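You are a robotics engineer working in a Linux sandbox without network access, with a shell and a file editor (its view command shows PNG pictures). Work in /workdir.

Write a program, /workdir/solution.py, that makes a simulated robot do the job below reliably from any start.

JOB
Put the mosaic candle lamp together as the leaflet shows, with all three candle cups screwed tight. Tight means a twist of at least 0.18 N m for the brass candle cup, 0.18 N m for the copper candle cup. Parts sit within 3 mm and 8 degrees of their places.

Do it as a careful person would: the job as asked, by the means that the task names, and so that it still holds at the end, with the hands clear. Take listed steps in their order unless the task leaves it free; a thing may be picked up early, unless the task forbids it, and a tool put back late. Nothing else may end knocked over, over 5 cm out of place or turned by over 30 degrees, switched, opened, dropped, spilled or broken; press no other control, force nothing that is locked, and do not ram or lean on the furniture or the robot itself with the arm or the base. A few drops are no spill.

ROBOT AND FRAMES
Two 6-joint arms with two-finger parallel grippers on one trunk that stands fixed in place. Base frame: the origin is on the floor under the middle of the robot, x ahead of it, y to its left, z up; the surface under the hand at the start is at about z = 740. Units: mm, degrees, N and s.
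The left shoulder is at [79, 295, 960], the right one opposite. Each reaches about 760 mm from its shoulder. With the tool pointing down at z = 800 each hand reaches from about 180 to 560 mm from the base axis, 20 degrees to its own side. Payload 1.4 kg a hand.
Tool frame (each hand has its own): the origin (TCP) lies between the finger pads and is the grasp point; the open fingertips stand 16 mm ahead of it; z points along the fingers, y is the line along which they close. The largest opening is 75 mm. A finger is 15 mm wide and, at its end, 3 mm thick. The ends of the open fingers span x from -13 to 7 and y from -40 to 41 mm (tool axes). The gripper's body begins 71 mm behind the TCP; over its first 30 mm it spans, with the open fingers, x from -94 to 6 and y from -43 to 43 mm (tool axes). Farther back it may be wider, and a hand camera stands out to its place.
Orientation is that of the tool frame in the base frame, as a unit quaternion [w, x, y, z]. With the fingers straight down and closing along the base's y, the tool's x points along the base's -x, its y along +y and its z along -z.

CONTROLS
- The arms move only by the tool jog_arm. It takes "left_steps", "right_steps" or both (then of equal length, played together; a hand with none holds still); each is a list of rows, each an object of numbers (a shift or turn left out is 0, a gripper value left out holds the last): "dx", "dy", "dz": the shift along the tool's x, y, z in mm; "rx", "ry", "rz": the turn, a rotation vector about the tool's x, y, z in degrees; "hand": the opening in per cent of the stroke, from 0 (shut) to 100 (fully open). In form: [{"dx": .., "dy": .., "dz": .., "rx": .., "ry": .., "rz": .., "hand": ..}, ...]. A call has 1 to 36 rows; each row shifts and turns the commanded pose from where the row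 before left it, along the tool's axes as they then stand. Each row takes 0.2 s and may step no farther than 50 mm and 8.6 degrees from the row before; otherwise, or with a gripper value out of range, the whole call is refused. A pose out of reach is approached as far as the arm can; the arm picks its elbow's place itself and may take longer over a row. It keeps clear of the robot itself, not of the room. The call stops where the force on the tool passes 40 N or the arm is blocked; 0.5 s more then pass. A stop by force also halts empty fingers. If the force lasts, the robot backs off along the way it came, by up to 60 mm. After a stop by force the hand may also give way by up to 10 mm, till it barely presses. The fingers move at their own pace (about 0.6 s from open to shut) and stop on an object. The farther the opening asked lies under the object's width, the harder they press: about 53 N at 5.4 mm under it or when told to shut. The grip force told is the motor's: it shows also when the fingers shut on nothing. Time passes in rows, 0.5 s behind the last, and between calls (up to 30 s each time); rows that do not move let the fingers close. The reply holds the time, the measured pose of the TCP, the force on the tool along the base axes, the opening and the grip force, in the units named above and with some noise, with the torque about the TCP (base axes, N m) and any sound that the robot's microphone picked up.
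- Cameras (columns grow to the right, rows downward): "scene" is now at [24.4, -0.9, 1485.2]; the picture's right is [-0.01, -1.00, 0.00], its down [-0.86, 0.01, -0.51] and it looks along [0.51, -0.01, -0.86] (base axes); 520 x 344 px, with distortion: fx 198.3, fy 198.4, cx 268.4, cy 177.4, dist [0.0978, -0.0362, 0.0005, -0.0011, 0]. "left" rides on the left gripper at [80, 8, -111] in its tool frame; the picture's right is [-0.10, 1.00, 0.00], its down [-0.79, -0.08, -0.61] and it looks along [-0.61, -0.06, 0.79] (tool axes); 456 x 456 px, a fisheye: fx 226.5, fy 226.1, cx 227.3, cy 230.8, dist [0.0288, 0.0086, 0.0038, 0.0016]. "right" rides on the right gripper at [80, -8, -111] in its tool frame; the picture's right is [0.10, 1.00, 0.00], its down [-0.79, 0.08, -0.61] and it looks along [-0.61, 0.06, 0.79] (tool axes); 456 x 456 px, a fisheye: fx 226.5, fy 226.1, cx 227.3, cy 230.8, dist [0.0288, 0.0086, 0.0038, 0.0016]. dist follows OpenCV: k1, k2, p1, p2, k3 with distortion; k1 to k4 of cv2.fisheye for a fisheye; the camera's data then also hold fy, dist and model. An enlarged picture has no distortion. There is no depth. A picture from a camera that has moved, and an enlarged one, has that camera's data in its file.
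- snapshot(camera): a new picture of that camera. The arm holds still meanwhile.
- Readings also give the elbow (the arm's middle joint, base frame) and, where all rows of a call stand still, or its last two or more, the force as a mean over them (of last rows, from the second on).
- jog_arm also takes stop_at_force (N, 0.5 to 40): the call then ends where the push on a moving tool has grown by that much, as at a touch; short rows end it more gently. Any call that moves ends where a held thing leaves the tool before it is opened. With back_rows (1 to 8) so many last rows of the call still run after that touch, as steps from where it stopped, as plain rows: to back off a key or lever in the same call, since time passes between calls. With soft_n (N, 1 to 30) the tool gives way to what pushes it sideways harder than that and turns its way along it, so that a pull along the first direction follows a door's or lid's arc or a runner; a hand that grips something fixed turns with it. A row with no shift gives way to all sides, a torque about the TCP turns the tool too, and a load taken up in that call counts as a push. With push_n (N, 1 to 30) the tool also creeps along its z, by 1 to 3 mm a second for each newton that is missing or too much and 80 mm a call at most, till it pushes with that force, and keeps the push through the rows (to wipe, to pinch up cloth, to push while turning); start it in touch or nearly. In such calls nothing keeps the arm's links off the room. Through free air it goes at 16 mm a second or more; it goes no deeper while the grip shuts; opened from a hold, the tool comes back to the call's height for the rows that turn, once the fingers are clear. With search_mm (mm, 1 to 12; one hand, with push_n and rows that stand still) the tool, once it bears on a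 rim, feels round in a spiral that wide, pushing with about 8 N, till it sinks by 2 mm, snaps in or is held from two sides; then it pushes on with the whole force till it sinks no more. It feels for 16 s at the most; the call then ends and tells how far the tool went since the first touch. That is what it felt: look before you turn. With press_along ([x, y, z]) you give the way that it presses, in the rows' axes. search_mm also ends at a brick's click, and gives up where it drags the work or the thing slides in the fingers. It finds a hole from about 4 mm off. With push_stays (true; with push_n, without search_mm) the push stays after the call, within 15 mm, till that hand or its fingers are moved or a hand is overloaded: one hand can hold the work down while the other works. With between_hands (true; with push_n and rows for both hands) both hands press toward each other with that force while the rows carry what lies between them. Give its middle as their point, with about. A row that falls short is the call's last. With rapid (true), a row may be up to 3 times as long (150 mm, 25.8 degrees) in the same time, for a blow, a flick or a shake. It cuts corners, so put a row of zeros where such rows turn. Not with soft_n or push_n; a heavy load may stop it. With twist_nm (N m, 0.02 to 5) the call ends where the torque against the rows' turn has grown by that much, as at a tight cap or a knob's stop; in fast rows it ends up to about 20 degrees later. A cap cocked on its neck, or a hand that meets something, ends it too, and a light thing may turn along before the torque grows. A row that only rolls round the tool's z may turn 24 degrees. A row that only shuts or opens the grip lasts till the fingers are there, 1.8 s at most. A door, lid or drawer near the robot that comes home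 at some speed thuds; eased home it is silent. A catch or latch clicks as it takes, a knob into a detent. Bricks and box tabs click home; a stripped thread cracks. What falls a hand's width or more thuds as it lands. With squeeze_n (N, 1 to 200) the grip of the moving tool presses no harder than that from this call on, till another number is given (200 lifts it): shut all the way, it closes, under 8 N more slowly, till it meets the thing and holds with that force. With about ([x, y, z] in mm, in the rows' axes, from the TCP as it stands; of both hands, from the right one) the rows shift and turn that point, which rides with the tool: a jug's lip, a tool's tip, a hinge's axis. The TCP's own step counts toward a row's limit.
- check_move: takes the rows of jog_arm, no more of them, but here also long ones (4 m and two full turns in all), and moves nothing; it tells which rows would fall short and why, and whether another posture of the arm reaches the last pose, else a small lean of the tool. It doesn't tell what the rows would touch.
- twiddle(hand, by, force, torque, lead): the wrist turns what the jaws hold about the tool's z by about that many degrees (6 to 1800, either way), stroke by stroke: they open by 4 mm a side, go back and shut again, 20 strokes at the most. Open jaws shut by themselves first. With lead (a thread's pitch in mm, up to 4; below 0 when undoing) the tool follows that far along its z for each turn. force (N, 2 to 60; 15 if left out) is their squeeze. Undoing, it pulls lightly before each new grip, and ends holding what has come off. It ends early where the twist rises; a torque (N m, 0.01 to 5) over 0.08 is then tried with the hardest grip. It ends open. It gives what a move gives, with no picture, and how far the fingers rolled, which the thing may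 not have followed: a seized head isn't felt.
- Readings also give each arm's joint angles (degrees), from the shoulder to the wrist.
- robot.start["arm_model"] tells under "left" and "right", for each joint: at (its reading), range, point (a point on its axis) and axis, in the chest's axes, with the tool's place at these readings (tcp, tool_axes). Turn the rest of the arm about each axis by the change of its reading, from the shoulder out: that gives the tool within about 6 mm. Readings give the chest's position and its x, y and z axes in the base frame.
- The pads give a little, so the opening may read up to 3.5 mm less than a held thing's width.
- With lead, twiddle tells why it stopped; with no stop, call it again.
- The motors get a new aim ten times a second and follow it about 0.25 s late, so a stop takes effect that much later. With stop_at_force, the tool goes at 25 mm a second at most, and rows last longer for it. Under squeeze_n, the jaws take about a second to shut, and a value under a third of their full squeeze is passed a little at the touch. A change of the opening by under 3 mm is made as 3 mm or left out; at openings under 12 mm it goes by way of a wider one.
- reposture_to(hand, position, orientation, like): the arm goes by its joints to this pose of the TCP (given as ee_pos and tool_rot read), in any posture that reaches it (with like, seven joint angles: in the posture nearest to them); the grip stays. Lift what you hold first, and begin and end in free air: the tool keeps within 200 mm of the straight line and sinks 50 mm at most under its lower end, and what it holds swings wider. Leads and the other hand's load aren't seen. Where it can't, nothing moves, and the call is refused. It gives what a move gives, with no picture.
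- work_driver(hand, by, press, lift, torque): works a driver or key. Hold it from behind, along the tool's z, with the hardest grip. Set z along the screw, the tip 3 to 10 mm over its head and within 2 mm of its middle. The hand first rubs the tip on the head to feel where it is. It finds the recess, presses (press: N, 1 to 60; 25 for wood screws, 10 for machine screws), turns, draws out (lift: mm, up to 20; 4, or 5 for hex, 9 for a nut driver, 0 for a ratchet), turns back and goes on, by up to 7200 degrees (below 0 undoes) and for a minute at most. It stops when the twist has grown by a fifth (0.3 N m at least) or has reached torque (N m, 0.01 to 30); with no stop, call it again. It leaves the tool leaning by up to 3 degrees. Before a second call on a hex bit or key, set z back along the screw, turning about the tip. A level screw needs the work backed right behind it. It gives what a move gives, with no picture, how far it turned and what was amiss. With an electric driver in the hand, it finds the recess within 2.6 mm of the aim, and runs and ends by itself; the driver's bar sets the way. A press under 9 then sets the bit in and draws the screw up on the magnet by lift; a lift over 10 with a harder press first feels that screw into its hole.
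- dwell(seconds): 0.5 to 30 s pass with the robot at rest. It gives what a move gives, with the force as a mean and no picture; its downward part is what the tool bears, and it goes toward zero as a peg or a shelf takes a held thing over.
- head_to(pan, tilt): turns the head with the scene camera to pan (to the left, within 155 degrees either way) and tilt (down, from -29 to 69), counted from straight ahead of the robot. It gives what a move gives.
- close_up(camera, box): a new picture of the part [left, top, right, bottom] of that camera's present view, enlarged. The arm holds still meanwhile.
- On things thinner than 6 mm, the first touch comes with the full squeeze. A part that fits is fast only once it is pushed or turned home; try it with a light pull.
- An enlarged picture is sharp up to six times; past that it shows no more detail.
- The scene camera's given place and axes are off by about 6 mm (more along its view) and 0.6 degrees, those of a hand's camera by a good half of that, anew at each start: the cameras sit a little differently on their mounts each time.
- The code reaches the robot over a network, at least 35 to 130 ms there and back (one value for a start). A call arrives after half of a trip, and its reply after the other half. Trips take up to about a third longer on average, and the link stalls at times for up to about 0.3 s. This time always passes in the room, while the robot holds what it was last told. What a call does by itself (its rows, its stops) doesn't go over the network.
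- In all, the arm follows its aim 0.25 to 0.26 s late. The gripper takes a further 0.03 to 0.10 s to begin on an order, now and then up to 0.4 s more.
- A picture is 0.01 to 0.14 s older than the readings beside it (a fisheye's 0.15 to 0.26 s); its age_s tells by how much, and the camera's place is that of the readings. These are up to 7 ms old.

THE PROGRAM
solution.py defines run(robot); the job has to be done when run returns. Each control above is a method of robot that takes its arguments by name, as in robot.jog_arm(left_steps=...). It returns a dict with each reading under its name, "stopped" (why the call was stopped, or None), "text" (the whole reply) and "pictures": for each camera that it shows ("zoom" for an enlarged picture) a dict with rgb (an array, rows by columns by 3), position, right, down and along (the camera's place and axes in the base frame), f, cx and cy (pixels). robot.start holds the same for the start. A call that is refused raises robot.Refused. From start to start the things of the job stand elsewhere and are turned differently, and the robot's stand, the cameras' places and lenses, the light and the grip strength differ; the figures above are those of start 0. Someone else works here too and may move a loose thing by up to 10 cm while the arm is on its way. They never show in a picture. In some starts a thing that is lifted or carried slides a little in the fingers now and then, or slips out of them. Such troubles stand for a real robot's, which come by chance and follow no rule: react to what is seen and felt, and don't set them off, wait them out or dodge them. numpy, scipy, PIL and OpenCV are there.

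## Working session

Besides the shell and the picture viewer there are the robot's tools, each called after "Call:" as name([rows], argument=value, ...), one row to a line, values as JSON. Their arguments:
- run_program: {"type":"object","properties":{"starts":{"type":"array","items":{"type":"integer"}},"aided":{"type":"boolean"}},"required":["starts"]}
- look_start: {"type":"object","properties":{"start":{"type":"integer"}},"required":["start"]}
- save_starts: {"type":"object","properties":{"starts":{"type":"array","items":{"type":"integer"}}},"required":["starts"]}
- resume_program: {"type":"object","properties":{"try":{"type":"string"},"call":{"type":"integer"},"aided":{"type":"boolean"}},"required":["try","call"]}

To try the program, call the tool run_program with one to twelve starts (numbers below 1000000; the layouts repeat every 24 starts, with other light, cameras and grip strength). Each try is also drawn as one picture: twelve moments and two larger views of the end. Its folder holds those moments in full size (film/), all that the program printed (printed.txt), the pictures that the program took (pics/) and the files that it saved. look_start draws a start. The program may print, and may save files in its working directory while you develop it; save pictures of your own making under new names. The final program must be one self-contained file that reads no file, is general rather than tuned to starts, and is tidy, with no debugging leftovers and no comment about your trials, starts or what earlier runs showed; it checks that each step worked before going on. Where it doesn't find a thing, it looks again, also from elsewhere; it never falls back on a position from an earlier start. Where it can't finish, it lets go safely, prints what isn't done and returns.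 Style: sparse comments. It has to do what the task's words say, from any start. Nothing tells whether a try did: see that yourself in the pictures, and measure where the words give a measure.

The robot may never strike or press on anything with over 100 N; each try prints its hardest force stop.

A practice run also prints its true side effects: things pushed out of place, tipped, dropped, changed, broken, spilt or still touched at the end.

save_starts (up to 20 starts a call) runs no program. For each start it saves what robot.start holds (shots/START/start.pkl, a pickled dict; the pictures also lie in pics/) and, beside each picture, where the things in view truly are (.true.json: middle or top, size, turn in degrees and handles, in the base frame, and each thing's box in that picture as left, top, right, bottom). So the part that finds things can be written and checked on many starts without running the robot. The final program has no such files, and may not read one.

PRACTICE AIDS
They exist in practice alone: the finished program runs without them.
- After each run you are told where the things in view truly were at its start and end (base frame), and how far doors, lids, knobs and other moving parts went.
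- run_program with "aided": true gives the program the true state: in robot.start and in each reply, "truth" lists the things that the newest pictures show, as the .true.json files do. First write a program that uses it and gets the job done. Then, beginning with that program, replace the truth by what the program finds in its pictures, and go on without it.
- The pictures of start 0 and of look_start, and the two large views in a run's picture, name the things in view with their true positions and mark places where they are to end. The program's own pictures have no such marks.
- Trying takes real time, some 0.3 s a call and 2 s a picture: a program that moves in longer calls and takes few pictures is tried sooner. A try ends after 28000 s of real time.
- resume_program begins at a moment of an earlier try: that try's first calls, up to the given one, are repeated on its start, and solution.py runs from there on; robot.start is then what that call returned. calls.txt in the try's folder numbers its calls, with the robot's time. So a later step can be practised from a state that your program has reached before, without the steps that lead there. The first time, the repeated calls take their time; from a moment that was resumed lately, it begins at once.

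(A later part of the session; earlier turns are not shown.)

```bash
cd /workdir; cat src/80_bench.py src/65_space.py
```

```text
# ---------------------------------------------------------------- keeping track of the things

FAIR_MATCH, GOOD_MATCH = .38, .55
BERTH = [0, 0, 0, 0, 0, 20, 0, 20]  # widens blocks for a hand that only looks
# Poses from which the left hand may look for parts that the head does not see: x, y, heading, tilt.
LOOKOUTS = list(itertools.product((260, 340, 460, 600), (130, 330, 530), (-80, -40, 0, 40, 80), (-20, 0, 30)))


class Bench(Planner):
    """Moves the arms about in free air and keeps the places of the things up to date."""

    def __init__(self, rig):
        super().__init__(rig)
        self.missing = [Thing(rig.belief, *part) for part in PARTS]
        self.foot, self.top, self.alarms, self.stale = self.missing[0], None, [], True
        self.uncalibrated, self.lookouts_used = list(rig.arms), np.zeros((2, len(LOOKOUTS)))

    def others(self, *skip):
        groups = [solids("leaflet", T) for T in self.leaflets] + [thing.bodies for thing in self.things if thing not in skip]
        return sum(groups, [(PLATFORM, HERE)])

    def travel(self, arm, T, opening=None):
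        q, room = arm.solve(T)
        if room < -3:
            raise Trouble(f"the {arm.name} arm cannot reach there")
        if stopped := arm.sweep(self.route(arm, q, max(arm.gap, opening or 0)), opening=opening):
            raise Trouble(f"the {arm.name} arm was stopped ({stopped})")

    def park(self, arm):
        if arm.miss(parking(arm.side)) > 70:
            self.travel(arm, parking(arm.side))

    def use(self, arm):
        self.park(self.rig.arms[arm.side > 0])

    def lose(self, thing):
        self.things.remove(thing)
        self.missing.append(thing)
        thing.carrier, thing.fitted, thing.strayed, self.stale = None, False, True, True

    def gather(self, chart, region):
        """Looks for the missing parts in a chart."""
        wanted = [(thing.kind, thing.colour) for thing in self.missing]
        for part, base, seat, _ in find(chart, region, wanted, self.others()):
            thing = next(thing for thing in self.missing if (thing.kind, thing.colour) == part)
            thing.put(base, seat, 12)
            fit = Sighting([chart], thing, thing.bodies, thing.middle, self.others())
            if fit.match > .3 and fit.surprise < 2:
                fit.accept()
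            self.missing.remove(thing)
            self.things.append(thing)

    def survey(self):
        """Charts the table with the head camera, and with the hands' where that is not enough."""
        head = self.rig.head
        for arm in self.rig.arms:
            self.park(arm)
        wide = head.turn(0, 58)
        chart = Chart([head.close_up(apply(wide.T, np.array([[u - .3, v - .198, 1], [u + .3, v + .198, 1]]) * 800))
                       for v in (-.195, .185) for u in (-.575, 0, .575)])
        if self.top is None:
            self.top = chart.table_top()
            self.leaflets, self.rim = chart.leaflet(self.top), ConvexHull(on_table(*np.nonzero(self.top))[::7, :2]).equations
        for thing in self.loose() + [thing for thing in self.things if thing is self.foot and len(self.lamp()) < 2]:
            shown = chart.draw(thing.bodies) > 0
            if shown.any() and (chart.valid & (chart.draw(self.others(thing)) == 0))[shown].mean() > .6:
                fit = Sighting([chart], thing, thing.bodies, thing.middle, self.others(thing))
                if fit.match < .3 or chart.solid[shown].mean() < .5:
                    self.lose(thing)
        self.gather(chart, self.top)
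        if self.missing and not self.uncalibrated:
            self.scout(chart)
        self.stale = False

    def scout(self, chart):
        """Looks for missing parts with the hands' cameras, each time from where most comes into sight that has not been seen well."""
        cells, arms = np.s_[12::25, 12::25], self.rig.arms
        X = on_table(*np.indices(CHART_SIZE))[cells]
        need = 1.0 * ((X[..., :2] @ self.rim[:, :2].T + self.rim[:, 2]).max(-1) < 50)
        poses = np.array([[pose([x, arm.side * y, 990]) @ aimed(rad(arm.side * yaw), rad(tilt)) for x, y, yaw, tilt in LOOKOUTS] for arm in arms])
        sights = np.zeros(poses.shape[:2] + need.shape, bool)
        for a, arm in enumerate(arms):
            view = arm.blind_view()
            for k in np.flatnonzero(effort(arm, poses[a], STROKE, self.rows() + BERTH, [0]) < 5):
                M = arm.tool @ inv(poses[a, k])
                shown = view.shows(apply(M, X.reshape(-1, 3))).reshape(need.shape) & (norm(X - apply(inv(M), view.eye), axis=-1) < 520)
                sights[a, k] = morph(shown, cv2.MORPH_ERODE, disc(1))
        for _ in range(8):
            need[morph(chart.valid & (chart.draw(self.others()) == 0), cv2.MORPH_ERODE, disc(25))[cells]] /= 8
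            gains = (sights * need).sum((2, 3)) / 2 ** self.lookouts_used
            a, k = np.unravel_index(gains.argmax(), gains.shape)
            need[sights[a, k]] /= 2
            self.lookouts_used[a, k] += 1
            self.use(arms[a])
            self.travel(arms[a], poses[a, k])
            chart = Chart([arms[a].snapshot()])
            self.gather(chart, self.top | chart.table_top())
            if not self.missing:
                return

    def glance(self, arm, spot):
        """Makes sure that nothing unknown lies near the spot."""
        chart = Chart([arm.snapshot()])
        bare = self.top & chart.valid & ~morph(chart.draw(self.others()), cv2.MORPH_DILATE, disc(14))
        if 2 * (bare & chart.solid).sum() >= bare.sum():
            return
        X = on_table(*np.nonzero(morph(bare & chart.solid, cv2.MORPH_OPEN, disc(5))))
        near = norm(X[:, :2] - spot[:2], axis=1) < 170
        for alarm in self.alarms:
            near &= norm(X - alarm, axis=1) > 25
        if near.any():
            self.alarms += list(X[near][::max(1, near.sum() // 20)])
            self.stale = True
            raise Trouble("something has been moved")

    def look(self, arm, thing, riders=(), frame=None, pivot=None, tries=2):
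        """Takes a close look at a thing and what rides on it, and gives its pose as seen."""
        group = [thing, *riders]
        frame, pivot = (thing.corners(), thing.middle) if frame is None else (frame, pivot)
        turns = rad([0, -10, 10, -20, 20] if thing.lying else [0, -4, 4, -8, 8] if thing.kind == "bar" and not thing.fitted else [0])
        for attempt in range(tries):
            if attempt:
                thing.loosen(7)
            search = min(3 + 3 * np.sqrt(np.diag(thing.spread(arm.blind_view(), pivot)[1])[:3].max()), 32)
            view = arm.close_up((frame[:, None] + box_corners(-search, search)).reshape(-1, 3))
            bodies, others = [body for each in group for body in each.bodies], self.others(*group)
            fit = max((Sighting([view], thing, bodies, pivot, others, search, nudge(np.r_[np.zeros(5), turn], pivot)) for turn in turns),
                      key=lambda fit: fit.match - .01 * fit.surprise)
            if fit.match > (FAIR_MATCH if norm(fit.found[:3]) < 8 else GOOD_MATCH) and fit.count > 40 and fit.surprise < 5:
                return fit.accept()
        return None

    def sight(self, arm, thing):
        """As look, for a thing that has to be there."""
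        seen = self.look(arm, thing)
        if seen is None:
            if not thing.fitted:
                self.lose(thing)
            raise Trouble(f"the {thing} is not where it was")
        return seen

    def exposure(self, arm, thing):
        """The share of a thing's outline that other things do not hide from the hand's camera."""
        view = arm.blind_view()
        return len(outline(view, thing.bodies, self.others(thing))) / max(len(outline(view, thing.bodies)), 1)

    def lies_as_thought(self, arm, thing):
        """Checks which way up a part lies, which the head does not show well, and puts that right."""
        kind, others, reversible = thing.kind, self.others(thing), thing.kind in ("ball", "column")

        def best(poses, margin, tilt):
            view = arm.close_up(thing.corners(margin))
            fits = [Fit([view], solids(kind, T), thing.middle, (4, 4, 1 + 8 * tilt, tilt, tilt, .2), 8, others) for T in poses]
            k = np.argmax([fit.match for fit in fits])
            return fits[k].match, fits[k].M @ poses[k]

        flipped = nudge(np.r_[np.zeros(5), np.pi], thing.middle) @ thing.T if thing.lying else thing.T @ up(HEIGHT[kind]) @ spin(0, np.pi)
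        match, T = best([thing.T] if reversible else [thing.T, flipped], 8, .01)
        if match < .62:
            match, T = best([pose([*thing.middle[:2], TABLE]) @ spin(2, turn) @ resting(kind, pitch)
                             for pitch in range(0, 91 if reversible else 181, 15)
                             for turn in np.linspace(0, 2 * np.pi, int(22 * np.sin(rad(pitch))) + 1, endpoint=False)], 1.3 * HEIGHT[kind] + 10, .2)
            match -= .13
        if match < .62 or T[:3, 2] @ thing.T[:3, 2] > .97:
            return True
        thing.lay(T)
        return False

    def in_hand(self, arm):
        """Measures how the load sits between the fingers; tells whether it was seen there."""
        thing, tool = arm.load, arm.tool
        axes, pads = np.kron(np.eye(2), tool[:3, :3]), apply(tool, [0, 0, 6])
        turns = [np.zeros(3), *(rad(a) * tool[:3, 1] for a in (-40, -20, 20, 40)), *(rad(a) * EZ for a in (-18, 18))]
        slips = [up(-drop) @ nudge(np.r_[0, 0, 0, turn], pads) for drop in (0, 15, 30) for turn in turns]
        creeps = pose(np.array([(0, 0, 0), (4, 0, 0), (-4, 0, 0), (0, 0, 4), (0, 0, -4)]) @ tool[:3, :3].T)
        for slide, guesses in ((3, creeps), (10, slips)) if arm.gap > 4 else ():
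            view = arm.close_up(np.vstack([apply(slip, thing.corners(slide + 2)) for slip in guesses[::len(turns)]]))
            doubt = axes @ np.diag(np.square([slide, 1.5, slide, slide / 100, slide / 50, slide / 100])) @ axes.T
            fits = [Fit([view], solids(thing.kind, slip @ thing.T), pads, doubt, slide + 1) for slip in guesses]
            seats = np.array([inv(tool) @ fit.M @ fit.bodies[0][1] for fit in fits])
            held = clearance(carried(PADS, inv(seats)), blocks(thing.kind, HERE)) < 1
            scores = held * [(fit.match - .06 * bool(k)) * (fit.count > 40) for k, fit in enumerate(fits)]
            if scores.max() > GOOD_MATCH:
                thing.seat = seats[scores.argmax()]
                return True
        return False

    def square_rod(self, doubt=np.inf):
        """Measures how the square part of the rod is turned; doubt is how many degrees the belief may be off."""
        foot, offs = self.foot, np.arange(-45, 45)
        turns, scores = heading(foot.T[:3, 0]) + rad(offs), -(offs / doubt) ** 2 / 20
        for arm, yaws in itertools.product(self.nearest_arms(foot), (range(-30, 31, 15), (-75, -60, 60, 75), (-120, -90, 90, 120))):
            if self.viewpoint([arm], foot, yaws, [15, 30, 45, 60], [120, 160, 200, 240]):
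                seen = self.sight(arm, foot)
                scores += rod_scores(arm.close_up(apply(seen, box_corners([-12, -12, 82], [12, 12, 146]))), seen[:3, 3], turns)
                best = scores.argmax()
                self.rig.belief.reset(foot.slot[2:], turns[best], .01)
                if scores[best] > scores[np.abs(wrap(offs - offs[best], 90)) > 6].max() + .15:
                    return

    def nearest_arms(self, thing):
        return sorted(self.rig.arms, key=lambda arm: norm(thing.middle - shoulder(arm.side)))

    def viewpoint(self, arms, thing, yaws, tilts, heights):
        """Takes the first of the arms that can get there to a safe pose from which its camera shows the thing."""
        poses = np.array([pose([*thing.middle[:2], thing.T[2, 3] + height]) @ spin(2, rad(yaw)) @ pose([back, 0, 0]) @ aimed(0, rad(tilt))
                          for yaw in yaws for tilt in tilts for height in heights
                          for back in [100 - (height + 100) * np.tan(rad(min(tilt + 25, 55)))]])
        for arm in arms:
            costs = effort(arm, poses, 60, self.rows() + BERTH, [0], 2)
            if costs.min() < NEVER:
                self.use(arm)
                self.travel(arm, poses[costs.argmin()], 60)
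                return arm
        return None

    def calibrate(self, arm):
        """Looks at a few things from several postures, to learn how arm and camera are off."""
        marks = sorted((thing for thing in self.loose() if thing.kind not in ("cup", "bar")),
                       key=lambda thing: norm(thing.middle[:2] - [430, 250 * arm.side]))
        for yaw, tilt in ((0, 0), (-80, -22), (80, -22), (0, 45), (80, 20), (-80, 20)):
            if any(self.viewpoint([arm], mark, [yaw - 15, yaw, yaw + 15], [tilt], [150, 190]) for mark in marks[:4]):
                if not yaw and not tilt:
                    Fingers(arm).learn(arm)
                view = arm.blind_view()
                shown = [thing for thing in marks if view.shows(thing.corners(10), 50).all() and self.exposure(arm, thing) > .7]
                for thing in sorted(shown, key=lambda thing: norm(thing.middle - view.eye))[:3]:
                    if self.look(arm, thing) is None:
                        marks.remove(thing)
                        self.lose(thing)


# ---------------------------------------------------------------- free space

# Upright blocks with rounded corners: x, half length, half width, corner radius, bottom, top.
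BLOCKS = {
    "foot": [(0, 0, 0, 72, 0, 12), (0, 0, 0, 66, 12, 17), (0, 0, 0, 50, 17, 25), (0, 0, 0, 22, 25, 32), (0, 4, 4, 0, 32, 114), (0, 0, 0, 4, 114, 173)],
    "bell": [(0, 0, 0, 21.8, 0, 15), (0, 0, 0, 16, 15, 26)],
    "ball": [(0, 0, 0, 25, 0, 38), (0, 0, 0, 19, 38, 44)],
    "bar": [(0, 95, 7.5, 0, 0, 12), (0, 15, 16, 0, 0, 12), *[(x, 0, 0, r, 0, top) for x in (-95, 95) for r, top in ((16, 12), (4, 25))]],
    "column": [(0, 0, 0, 14, 0, 45)],
    "pan": [(0, 0, 0, 30, 0, 12)],
    "cup": [(0, 0, 0, 14, 0, 34)],
    "candle": [(0, 0, 0, 9.2, 0, 45)],
    "shade": [(0, 0, 0, 30, 0, 62), (0, 0, 0, 26, 62, 80)],
    "leaflet": [(97 + z * .29, 97 - z * .29, 210, 0, z, z + 33) for z in range(0, 260, 33)],
}
# The robot's platform, shoulders and mast: x, y, heading, half length, half width, corner radius, bottom, top.
ROBOT_BODY = np.array([(30, 0, 0, 130, 432, 10, 830, 872), (60, 300, 0, 0, 0, 80, 840, 1030), (60, -300, 0, 0, 0, 80, 840, 1030),
                       (-60, 0, 0, 0, 0, 70, 840, 1500)], float)
PLATFORM = Block((-100, -436, 845), (163, 436, 862))


def parking(side):
    return pose([230, 480 * side, 1050]) @ aimed(rad(45 * side), rad(20))


def parked(side):
    return 170, 420 * side, 0, 0, 0, 130, 1020, 1400


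def blocks(kind, T, pad=0):
    if T[2, 2] > .9:
        rows = [(*apply(T, [x, 0, 0])[:2], heading(T[:3, 0]), a, b, r, T[2, 3] + z0, T[2, 3] + z1) for x, a, b, r, z0, z1 in BLOCKS[kind]]
    else:
        low, high = EXTENT[kind]
        middle, half = apply(T, (low + high) / 2), (high - low) / 2
        turn = heading(T[:3, 2 if abs(T[2, 2]) < .7 and kind != "bar" else 0])
        a, b, c = np.abs(spin(2, -turn)[:3, :3] @ T[:3, :3]) @ half
        rows = [(*middle[:2], turn, a, b, 0, middle[2] - c, middle[2] + c)]
    return np.array(rows, float) + [0, 0, 0, 0, 0, pad, -pad, pad]


def skin(kind):
    """Points on a part's outside, as spheres (x, y, z, radius)."""
    out = []
    for x, a, b, r, z0, z1 in BLOCKS[kind]:
        if r:
            turn = np.linspace(0, 2 * np.pi, int(r * .45) + 4, endpoint=False)
            ring = np.c_[x + r * np.cos(turn), r * np.sin(turn)]
        else:
            ring = [(x + u, v) for u in np.linspace(-a, a, int(a / 7) + 2) for v in (-b, b)]
        out += [(*p, z, 0) for p in ring for z in np.linspace(z0, z1, int((z1 - z0) / 25) + 2)]
    return np.array(out, float)


def finger_spheres():
    out = []
    for z in (14.5, 9, 2, -6, -16, -28, -42, -54, -64):
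        back = np.interp(-z, [-16, 0, 42, 60], [-6, -14, -50, -94])
        r = np.interp(-z, [-16, 8, 70], [3, 7, 27]) / 2
        for x in np.linspace(7 - min(r, 6), back + min(r, 6), int((7 - back) / (9 - z / 6)) + 2):
            out += [(x, y, z, min(r, 6)) for y in {min(r, 6), 2 * r - min(r, 6)}]
    return np.array(out)


SKIN = {kind: skin(kind) for kind in BLOCKS}
FINGER_SPHERES = finger_spheres()
PALM_SPHERES = np.array(
    [(x, y, -78, 8) for x in np.linspace(-88, 0, 7) for y in np.linspace(-38, 38, 6)]
    + [(x, y, -64, 6) for x in np.linspace(-88, -30, 7) for y in np.linspace(-36, 36, 9)]
    + [(x, y, -92, 12) for x in (-84, -44, -4) for y in (-33, 0, 33)]
    + [(-44, 0, -118, 34), (-44, 0, -180, 72), (86, -6, -120, 14.5), (86, 6, -120, 14.5)]
    + [(x, 0, -128, 8) for x in range(-5, 80, 12)], float)
PADS = np.array([(4, 0, 13, 0), (-4, 0, 12, 0), (0, 0, 6, 0), (0, 0, 0, 0), (-8, 0, -2, 0)], float)
FOREARM_SPHERES = np.linspace([0, 0, 0, 55], [245, 0, 60, 55], 5)
WRIST_MOTOR = np.array([(0, 0, 62, 42)], float)


def hand_spheres(opening):
    finger = FINGER_SPHERES + [0, opening / 2, 0, 0]
    return np.vstack([finger, finger * [1, -1, 1, 1], PALM_SPHERES])


def carried(spheres, T):
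    X = apply(T, spheres[:, :3])
    return np.concatenate([X, np.broadcast_to(spheres[:, 3:], X.shape[:-1] + (1,))], -1)


def forearm(side, q):
    F = frames(side, q)
    return np.concatenate([carried(FOREARM_SPHERES, F[2]), carried(WRIST_MOTOR, F[4])], 1)


def gaps(S, rows, far=40):
    """Least distance from each set of spheres to each block, up to far."""
    out, shape = np.full((len(S), len(rows)), float(far)), S.shape[:2]
    x, y, z, size = np.ascontiguousarray(S.reshape(-1, 4).T, np.float32)
    low, owner = z - size, np.repeat(np.arange(shape[0]), shape[1])
    for k, (cx, cy, turn, a, b, r, z0, z1) in enumerate(rows):
        i = np.flatnonzero(low < z1 + far)
        i = i[np.maximum(np.abs(x[i] - cx), np.abs(y[i] - cy)) - size[i] < a + b + r + far]
        if len(i):
            dx, dy, c, s = x[i] - cx, y[i] - cy, np.cos(turn), np.sin(turn)
            u, v = np.abs(dx * c + dy * s) - a, np.abs(dy * c - dx * s) - b
            flat = np.hypot(u.clip(0), v.clip(0)) + np.maximum(u, v).clip(max=0) - r
            high = np.maximum(z0 - z[i], z[i] - z1)
            np.minimum.at(out[:, k], owner[i], np.hypot(flat.clip(0), high.clip(0)) + np.maximum(flat, high).clip(max=0) - size[i])
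    return out


def clearance(S, rows, far=40):
    return gaps(S, rows, far).min(1, initial=far)


def over_table(S):
    return (S[..., 2] - S[..., 3]).min(-1) - TABLE
```

```bash
cd /workdir; ls runs | tail -5; ls runs/*056* | head -20; R=$(ls -d runs/*056*/*1123* 2>/dev/null || ls -d runs/*056*1123*); echo $R; cat dev/lib.py; cat dev/seq.py; cat /tmp/p96.py; cat dev/pics.py
```

```text
056_start1120
056_start1122
056_start1123
056_start1126
056_start1127
runs/054_start1056:
calls.txt
film
film.png
pics
printed.txt
solution.py

runs/056_start1081:
calls.txt
film
film.png
pics
printed.txt
solution.py

runs/056_start1082:
calls.txt
film
film.png
runs/056_start1123
import glob,pickle,os,sys
_file=os.path.join(os.path.dirname(os.path.abspath(__file__)),'all_src.py')
if os.path.exists(_file): _src=open(_file).read()
else:
    _src=''.join(open(f).read() for f in sorted(glob.glob('/workdir/src/*.py')));_file='/tmp/all_src.py';open(_file,'w').write(_src)
exec(compile(_src,_file,'exec'))
np.set_printoptions(precision=2,suppress=True,linewidth=170)
def kind_of(n): return [k for k in ('pan','ball','bell','column','cup','candle','shade','foot','bar') if k in n and 'leaflet' not in n].__add__([None])[0]
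def tool_of(r,h):
    w,x,y,z=r[h+'_tool_rot'];return pose(r[h+'_ee_pos'],Rotation.from_quat([x,y,z,w]).as_matrix())
def true_pose(t):
    k=kind_of(t['name']);T=pose([*t['centre'][:2],740.])@spin(2,rad(t['yaw']))
    return T
def draw(v,bodies,others=(),sc=2,im=None,col=(255,0,255)):
    if im is None: im=cv2.resize(v.rgb,None,fx=sc,fy=sc,interpolation=cv2.INTER_CUBIC)
    E=outline(v,bodies,others)
    for u in v.project(E[:,:3]): cv2.circle(im,tuple(np.round(((u+.5)*sc-.5)*16).astype(int)),16,col,-1,cv2.LINE_AA,4)
    return im
def moved(M,B): return [(s,M@T) for s,T in B]
def crop(im,u,n=640):
    x=int(np.clip(u[0]-n/2,0,max(0,im.shape[1]-n)));y=int(np.clip(u[1]-n/2,0,max(0,im.shape[0]-n)));return im[y:y+n,x:x+n]
def save(ims,f='/tmp/a.png',cols=3):
    h=max(i.shape[0] for i in ims);w=max(i.shape[1] for i in ims);W=np.zeros((h*((len(ims)+cols-1)//cols),w*min(cols,len(ims)),3),np.uint8)
    for k,i in enumerate(ims): W[k//cols*h:k//cols*h+i.shape[0],k%cols*w:k%cols*w+i.shape[1]]=i
    cv2.imwrite(f,W[...,::-1])
def load(run): return pickle.load(open(glob.glob(f'/workdir/runs/{run}*/log.pkl')[0],'rb'))
"""seq.py RUN t0 t1: wide pictures with their camera places"""
import glob,os,json,sys
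R=glob.glob('/workdir/runs/%s*'%sys.argv[1])[0]
L=[l.split() for l in open(R+'/calls.txt') if l[0].isdigit()]
P=[l for l in L if l[3] in('close_up','snapshot')]
F=sorted((f for f in glob.glob(R+'/pics/*.png') if not os.path.basename(f).startswith('000')),key=lambda f:int(os.path.basename(f).split('_')[0]))
for l,f in zip(P,F):
    if float(sys.argv[2])<float(l[1])<float(sys.argv[3]) and ('zoom' not in f or len(sys.argv)>4): print(l[0],l[1],os.path.basename(f),json.load(open(f[:-3]+'json'))['position'])
import sys,json
sys.path.insert(0,'/workdir/dev')
from lib import *
from PIL import Image
R='/workdir/runs/051_start1096/pics/'
def D(n,R=R):
    f=glob.glob(R+'%03d_*.json'%n)[0];d=json.load(open(f));d['rgb']=np.array(Image.open(f[:-4]+'png').convert('RGB'));return d
def mount(side):
    u,s,v=np.linalg.svd(np.array([[-0.10*side,1,0],[-.79,-.08*side,-.61],[-.61,-.06*side,.79]]).T);return pose(LENS*[1,side,1],u@v)
if __name__=='__main__':
    tool=View(D(85,'/workdir/runs/051_start1102/pics/')).T@inv(mount(1));print(tool.round(2))
    tool=View(D(579)).T@inv(mount(-1));print(tool.round(2))
    tool=View(D(560)).T@inv(mount(-1));print(tool.round(2))
    for n in(576,577,580,581): d=D(n);print({k:v for k,v in d.items() if k!='rgb'},d['rgb'].shape)
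"""pics.py RUN t0 t1 [cols size]: montage of the pictures taken in that time"""
import glob,os,sys
R=glob.glob('/workdir/runs/%s*'%sys.argv[1])[0];a,b=float(sys.argv[2]),float(sys.argv[3])
L=[l.split() for l in open(R+'/calls.txt') if l[0].isdigit()]
P=[l for l in L if l[3] in('close_up','snapshot')]
F=sorted((f for f in glob.glob(R+'/pics/*.png') if not os.path.basename(f).startswith('000')),key=lambda f:int(os.path.basename(f).split('_')[0]))
S=[f for l,f in zip(P,F) if a<float(l[1])<b]
print([(l[0],l[1],os.path.basename(f)[:4]) for l,f in zip(P,F) if a<float(l[1])<b])
os.system('python3 /workdir/dev/mont.py /tmp/m.png %s '%(' '.join(sys.argv[4:6]) or '6 300')+' '.join(S[:36]))
```

```bash
cd /workdir; cat src/85_hands.py
```

```text
# ---------------------------------------------------------------- picking up, setting down and sliding

SQUEEZE = {"shade": 25, "candle": 15}
STUCK = 9  # N of pull: more than any one part weighs


def righted(tool, thing, goal):
    """The tool pose, near the planned one, that brings the held part to the goal."""
    T, axis = tool @ thing.seat, goal[:3, 2]
    if abs(axis[2]) < .9:
        axis = apply(spin(2, heading(T[:3, 2]) - heading(axis)), axis)
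    turn = nudge(np.r_[np.zeros(3), swing(T[:3, 2], axis)], np.zeros(3))
    if thing.kind == "bar":
        turn = spin(2, wrap(heading(goal[:3, 0]) - heading((turn @ T)[:3, 0]), np.pi)) @ turn
    middle = [0, 0, HEIGHT[thing.kind] / 2]
    return pose(apply(goal, middle) - apply(turn @ T, middle)) @ turn @ tool


class Hands(Bench):
    def hover(self, arm, T, opening):
        """Goes to a pose from which the hand will work straight down, and notes the way back."""
        self.travel(arm, T, None if arm.load else opening)
        arm.way_out = T[2, 3], opening

    def go(self, arm, T):
        if stopped := arm.line(T, rest=2):
            raise Trouble(f"the {arm.name} hand was stopped ({stopped})")
        arm.settle(T, 3, 2)

    def draw_up(self, arm, height):
        """Lifts the hand. A load that sticks to the lamp is lowered again and let go."""
        aim, count = arm.aim, int(height / 12) + 1 if arm.load and arm.load.raised else 1
        for _ in range(count):
            arm.shift(arm.tool, up(height / count) @ arm.tool, pace=14, rest=2)
            if arm.load and arm.load.raised and arm.push < -STUCK:
                arm.play(between(arm.aim, aim, np.linspace(0, 1, 9)), rest=2)
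                self.lose(arm.load)
                self.let_go(arm)
                raise Trouble("a part sticks to the lamp")

    def rise(self, arm):
        height = arm.way_out[0] - arm.tool[2, 3]
        if height > 8:
            self.draw_up(arm, height)
        arm.way_out = 0, arm.way_out[1]

    def let_go(self, arm):
        arm.fingers(arm.way_out[1], rest=3)
        arm.load = None
        self.rise(arm)

    def roomy(self, thing, move, tool):
        rows = self.rows([thing], self.things)
        return effort(move.arm, tool[None], move.grip.opening, rows, [0, 25])[0] < NEVER

    def take(self, thing, move):
        """Closes the hand on a part."""
        arm, grip, lift = move.arm, move.grip, lifts_for(thing.kind)[-1]
        thing.grips_tried[arm.name, grip.key] += 1
        self.use(arm)
        self.hover(arm, up(lift) @ thing.T @ move.hold, grip.opening)
        if (thing.lying or thing.strayed) and thing.kind not in ("foot", "bar") and not self.lies_as_thought(arm, thing):
            raise Trouble(f"the {thing} lies otherwise than it seemed")
        seen = self.sight(arm, thing)
        self.glance(arm, thing.middle)
        if not self.roomy(thing, move, thing.T @ move.hold):
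            raise Trouble(f"there is less room round the {thing} than it seemed")
        above = thing.corners()[:, 2].max() + 24 - (seen @ move.hold)[2, 3]
        for height in [above] * int(above < lift - 15) + [10]:
            self.go(arm, up(height) @ seen @ move.hold)
            seen = self.sight(arm, thing) if self.exposure(arm, thing) > .35 else seen
        arm.settle(up(8) @ seen @ move.hold, 2)
        if arm.lower(seen @ move.hold, 4) > 5:
            raise Trouble(f"the hand does not get down to the {thing}")
        arm.slack = inv(arm.read) @ arm.aim
        arm.fingers(0, squeeze_n=SQUEEZE.get(thing.kind, 200), rest=4)
        if not grip.width - 7 < arm.gap < grip.width + (9 if thing.lying else 3):
            thing.loosen(4)
            raise Trouble(f"the hand missed the {thing}")
        arm.width = arm.gap
        return seen

    def pick(self, thing, move):
        arm, seen = move.arm, self.take(thing, move)
        seat = inv(arm.tool) @ seen
        thing.carrier, thing.seat = arm, pose(-apply(seat, [0, 0, HEIGHT[thing.kind] / 2]) * EY) @ seat
        arm.load, arm.picked_at, arm.fumbles = thing, arm.tool, 0
        self.rise(arm)
        self.check_load(arm)

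    def check_load(self, arm):
        thing = arm.load
        if not self.in_hand(arm):
            raise Trouble(f"the {thing} has slipped")

    def placing(self, thing, move, goal):
        place = righted(move.place, thing, goal)
        for lift in (0,) if move.final else (0, 4, 8):
            if self.roomy(thing, move, up(lift + 2) @ place):
                return up(lift) @ place
        raise Trouble(f"the {thing} sits badly in the hand")

    def set_down(self, thing, move):
        arm, goal = move.arm, move.goal
        self.hover(arm, up(100) @ self.placing(thing, move, goal), move.grip.opening)
        self.glance(arm, goal[:3, 3])
        self.check_load(arm)
        self.go(arm, up(18) @ self.placing(thing, move, goal))
        self.check_load(arm)
        place = self.placing(thing, move, goal)
        arm.settle(up(14) @ place, 1.5)
        if arm.lower(up(-6) @ place) > 12:
            raise Trouble(f"something is in the way of the {thing}")
        seat = resting(thing.kind, min(PITCHES[thing.kind], key=lambda pitch: abs(pitch - lean(goal))))
        thing.put(pose(thing.middle) @ spin(2, heading(thing.T[:3, 0 if goal[2, 2] > .9 else 2])), seat)
        self.let_go(arm)
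        self.sight(arm, thing)

    def back_off(self, arm):
        """Draws a hand up out of a step that has gone wrong, and sees whether it has lost its load."""
        if arm.load is None and arm.way_out[0]:
            self.let_go(arm)
        self.rise(arm)
        if arm.load:
            arm.fingers(0, rest=5)
        if arm.load and arm.gap < 4:
            print(f"The {arm.load} has fallen out of the hand.")
            self.lose(arm.load)
            arm.load = None

    def refuge(self, arm, opening):
        """The tool's pose at the pick, moved in to a free place if that was far out."""
        at = arm.picked_at
        spots = self.spots(arm.load, ())[:12] if outreach(at) > FAR_OUT and arm.load.kind != "bar" else ()
        for spot in spots:
            tools = pose([*spot[:2, 3], 0]) @ TURNS @ pose([*-at[:2, 3], 0]) @ at
            costs = effort(arm, up(6) @ tools, opening, self.rows(), [0, 50, 110])
            if costs.min() < 6:
                return tools[costs.argmin()]
        return at

    def unload(self, arm):
        """Sets the load down at a free place or, failing that, by feel just as it was picked up."""
        thing, arm.fumbles = arm.load, arm.fumbles + 1
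        move = arm.fumbles < 3 and self.in_hand(arm) and self.carry(thing)
        if move:
            return self.set_down(thing, move)
        opening = min(arm.gap + 14, STROKE)
        place = self.refuge(arm, opening)
        self.hover(arm, up(110) @ place, opening)
        self.go(arm, up(50) @ place)
        arm.lower(up(-4) @ place)
        self.lose(thing)
        self.let_go(arm)

    def slide(self, thing, move):
        """Drags a part over the table, and gives the jaws' gap. The hand bears most of the foot's weight, or it would tip."""
        self.take(thing, move)
        arm, at = move.arm, move.arm.tool
        seat, level, share = inv(at) @ thing.T, at[2, 3], 13 if thing is self.foot else 0
        path = [T for a, b in zip([at, *move.place], move.place) for T in between(a, b, [.5, 1])]
        try:
            for T in [at] * 5 + path + path[-1:] * 4:
                rise = arm.tool[2, 3] - level
                ease = np.clip((arm.push + share) / 2, -3, np.clip(6 - rise, 0, 4)) if share else -np.clip(rise - 1, 0, 2) * (arm.push < 3)
                start = between(up(level - at[2, 3]) @ at, up(-rise) @ arm.tool, .3)
                if arm.shift(start, up(level + ease - T[2, 3]) @ T, pace=7, rest=0) or arm.miss(T) > 60 or arm.gap < arm.width - 5:
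                    raise Trouble(f"the {thing} does not slide")
                at = T
        finally:
            flat = pose(((arm.tool - at) @ seat)[:3, 3] * [1, 1, 0]) @ at
            for T in between(arm.aim, arm.reading_at(flat) @ arm.slack, np.linspace(.1, 1, 10)):
                if arm.play([T]) or arm.push > 0:
                    break
            T, gap = arm.tool @ seat, arm.gap
            if thing is self.foot:
                T = T @ spin(2, wrap(heading(arm.tool[:3, 1]) - heading(T[:3, 0]), np.pi / 2))
            thing.put(T, doubt=4)
            self.let_go(arm)
        self.sight(arm, thing)
        return gap

    def push(self, thing, move):
        """Pushes a part aside with shut fingertips and backs out the same way; then it has to be found anew."""
        arm, middle, track = move.arm, thing.middle, []
        thing.grips_tried[arm.name, move.grip.key] += 1
        self.use(arm)
        self.hover(arm, up(100) @ move.place[0], 0)
        self.glance(arm, middle)
        self.go(arm, up(40) @ move.place[0])
        if self.look(arm, thing) is not None and norm(thing.middle - middle) > 6:
            raise Trouble(f"the {thing} is not quite where it seemed")
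        try:
            for T in move.place:
                track.append(arm.tool)
                if arm.line(T, pace=7, rest=2) or arm.miss(T) > 25:
                    break
                arm.settle(T, 3, 1)
        finally:
            for T in track[::-1]:
                arm.line(T, pace=14)
            self.lose(thing)
        raise Trouble(f"the {thing} has been pushed aside")
```

```bash
cd /workdir; cat runs/056_start1123/printed.txt | head -40; tail -30 runs/056_start1123/calls.txt | cut -c1-200; echo; cat runs/056_start1127/printed.txt | head -30;  tail -30 runs/056_start1127/calls.txt | cut -c1-200; ls runs/056_start1123/pics | tail -6; ls runs/056_start1127/pics | tail -30
```

```text
Trying again: the brass pan has slipped.
The brass pan has fallen out of the hand.
The brass cup is tight at 0.42 N m.
Trying again: the brass cup lies otherwise than it seemed.
The brass cup is tight at 0.41 N m.
Trying again: no free way for the left arm.
Trying again: no free way for the left arm.
Trying again: no free way for the left arm.
Trying again: no free way for the left arm.
Trying again: no free way for the left arm.
Trying again: no free way for the left arm.
Trying again: no free way for the left arm.
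Trying again: no free way for the left arm.
Trying again: no free way for the left arm.
Trying again: no free way for the left arm.
Trying again: no free way for the left arm.
Trying again: no free way for the left arm.
Trying again: no free way for the left arm.
Trying again: no free way for the left arm.
Trying again: no free way for the left arm.
Stopped: no free way for the left arm. Not done: copper cup, white candle, white candle, white candle, blue shade, blue shade, red shade
1089 1587.8 s jog_arm
1090 1588.8 s jog_arm
1091 1589.9 s jog_arm
1092 1591.1 s jog_arm
1093 1592.2 s jog_arm
1094 1593.8 s jog_arm
1095 1596.4 s jog_arm
1096 1596.4 s close_up
1097 1603.9 s jog_arm
1098 1604.0 s snapshot
1099 1604.2 s close_up
1100 1606.4 s jog_arm
1101 1606.5 s close_up
1102 1607.9 s jog_arm
1103 1608.9 s jog_arm
1104 1609.8 s jog_arm
1105 1610.8 s jog_arm
1106 1611.8 s jog_arm
1107 1612.9 s jog_arm
1108 1614.1 s jog_arm
1109 1615.3 s jog_arm
1110 1616.4 s jog_arm
1111 1617.6 s jog_arm
1112 1618.8 s jog_arm
1113 1619.9 s jog_arm
1114 1621.1 s jog_arm
1115 1622.2 s jog_arm
1116 1623.5 s jog_arm
1117 1625.9 s jog_arm
1118 1626.0 s close_up

Trying again: something has been moved.
Trying again: something has been moved.
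Trying again: no way to move the brass pan.
Trying again: no way to move the brass pan.
Trying again: no way to move the brass pan.
Trying again: no way to move the brass pan.
Trying again: no way to move the brass pan.
Trying again: no way to move the brass pan.
Trying again: no way to move the brass pan.
Trying again: no way to move the brass pan.
Trying again: no way to move the brass pan.
Trying again: no way to move the brass pan.
Trying again: no way to move the brass pan.
Trying again: no way to move the brass pan.
Trying again: no way to move the brass pan.
Trying again: no way to move the brass pan.
Trying again: no way to move the brass pan.
Stopped: no way to move the brass pan. Not done: brass pan, brass pan, brass pan, brass cup, brass cup, copper cup, white candle, white candle, white candle, blue shade, blue shade, red shade
379 501.7 s close_up
380 506.9 s jog_arm
381 506.9 s close_up
382 507.4 s close_up
383 508.7 s jog_arm
384 509.6 s jog_arm
385 509.7 s close_up
386 509.9 s close_up
387 511.2 s jog_arm
388 511.3 s close_up
389 511.4 s close_up
390 513.0 s jog_arm
391 514.2 s jog_arm
392 515.4 s jog_arm
393 516.6 s jog_arm
394 517.7 s jog_arm
395 518.9 s jog_arm
396 520.1 s jog_arm
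397 521.5 s jog_arm
398 522.6 s jog_arm
399 523.6 s jog_arm
400 535.0 s jog_arm
401 536.2 s jog_arm
402 537.4 s jog_arm
403 538.3 s jog_arm
404 539.7 s jog_arm
405 541.9 s jog_arm
406 542.0 s close_up
407 542.1 s close_up
408 576.9 s jog_arm
983_zoom.json
983_zoom.png
986_zoom.json
986_zoom.png
999_zoom.json
999_zoom.png
398_zoom.json
398_zoom.png
399_zoom.json
399_zoom.png
401_zoom.json
401_zoom.png
402_right.json
402_right.png
404_zoom.json
404_zoom.png
406_zoom.json
406_zoom.png
418_zoom.json
418_zoom.png
420_zoom.json
420_zoom.png
421_zoom.json
421_zoom.png
424_zoom.json
424_zoom.png
425_zoom.json
425_zoom.png
427_zoom.json
427_zoom.png
428_zoom.json
428_zoom.png
446_zoom.json
446_zoom.png
447_zoom.json
447_zoom.png
```

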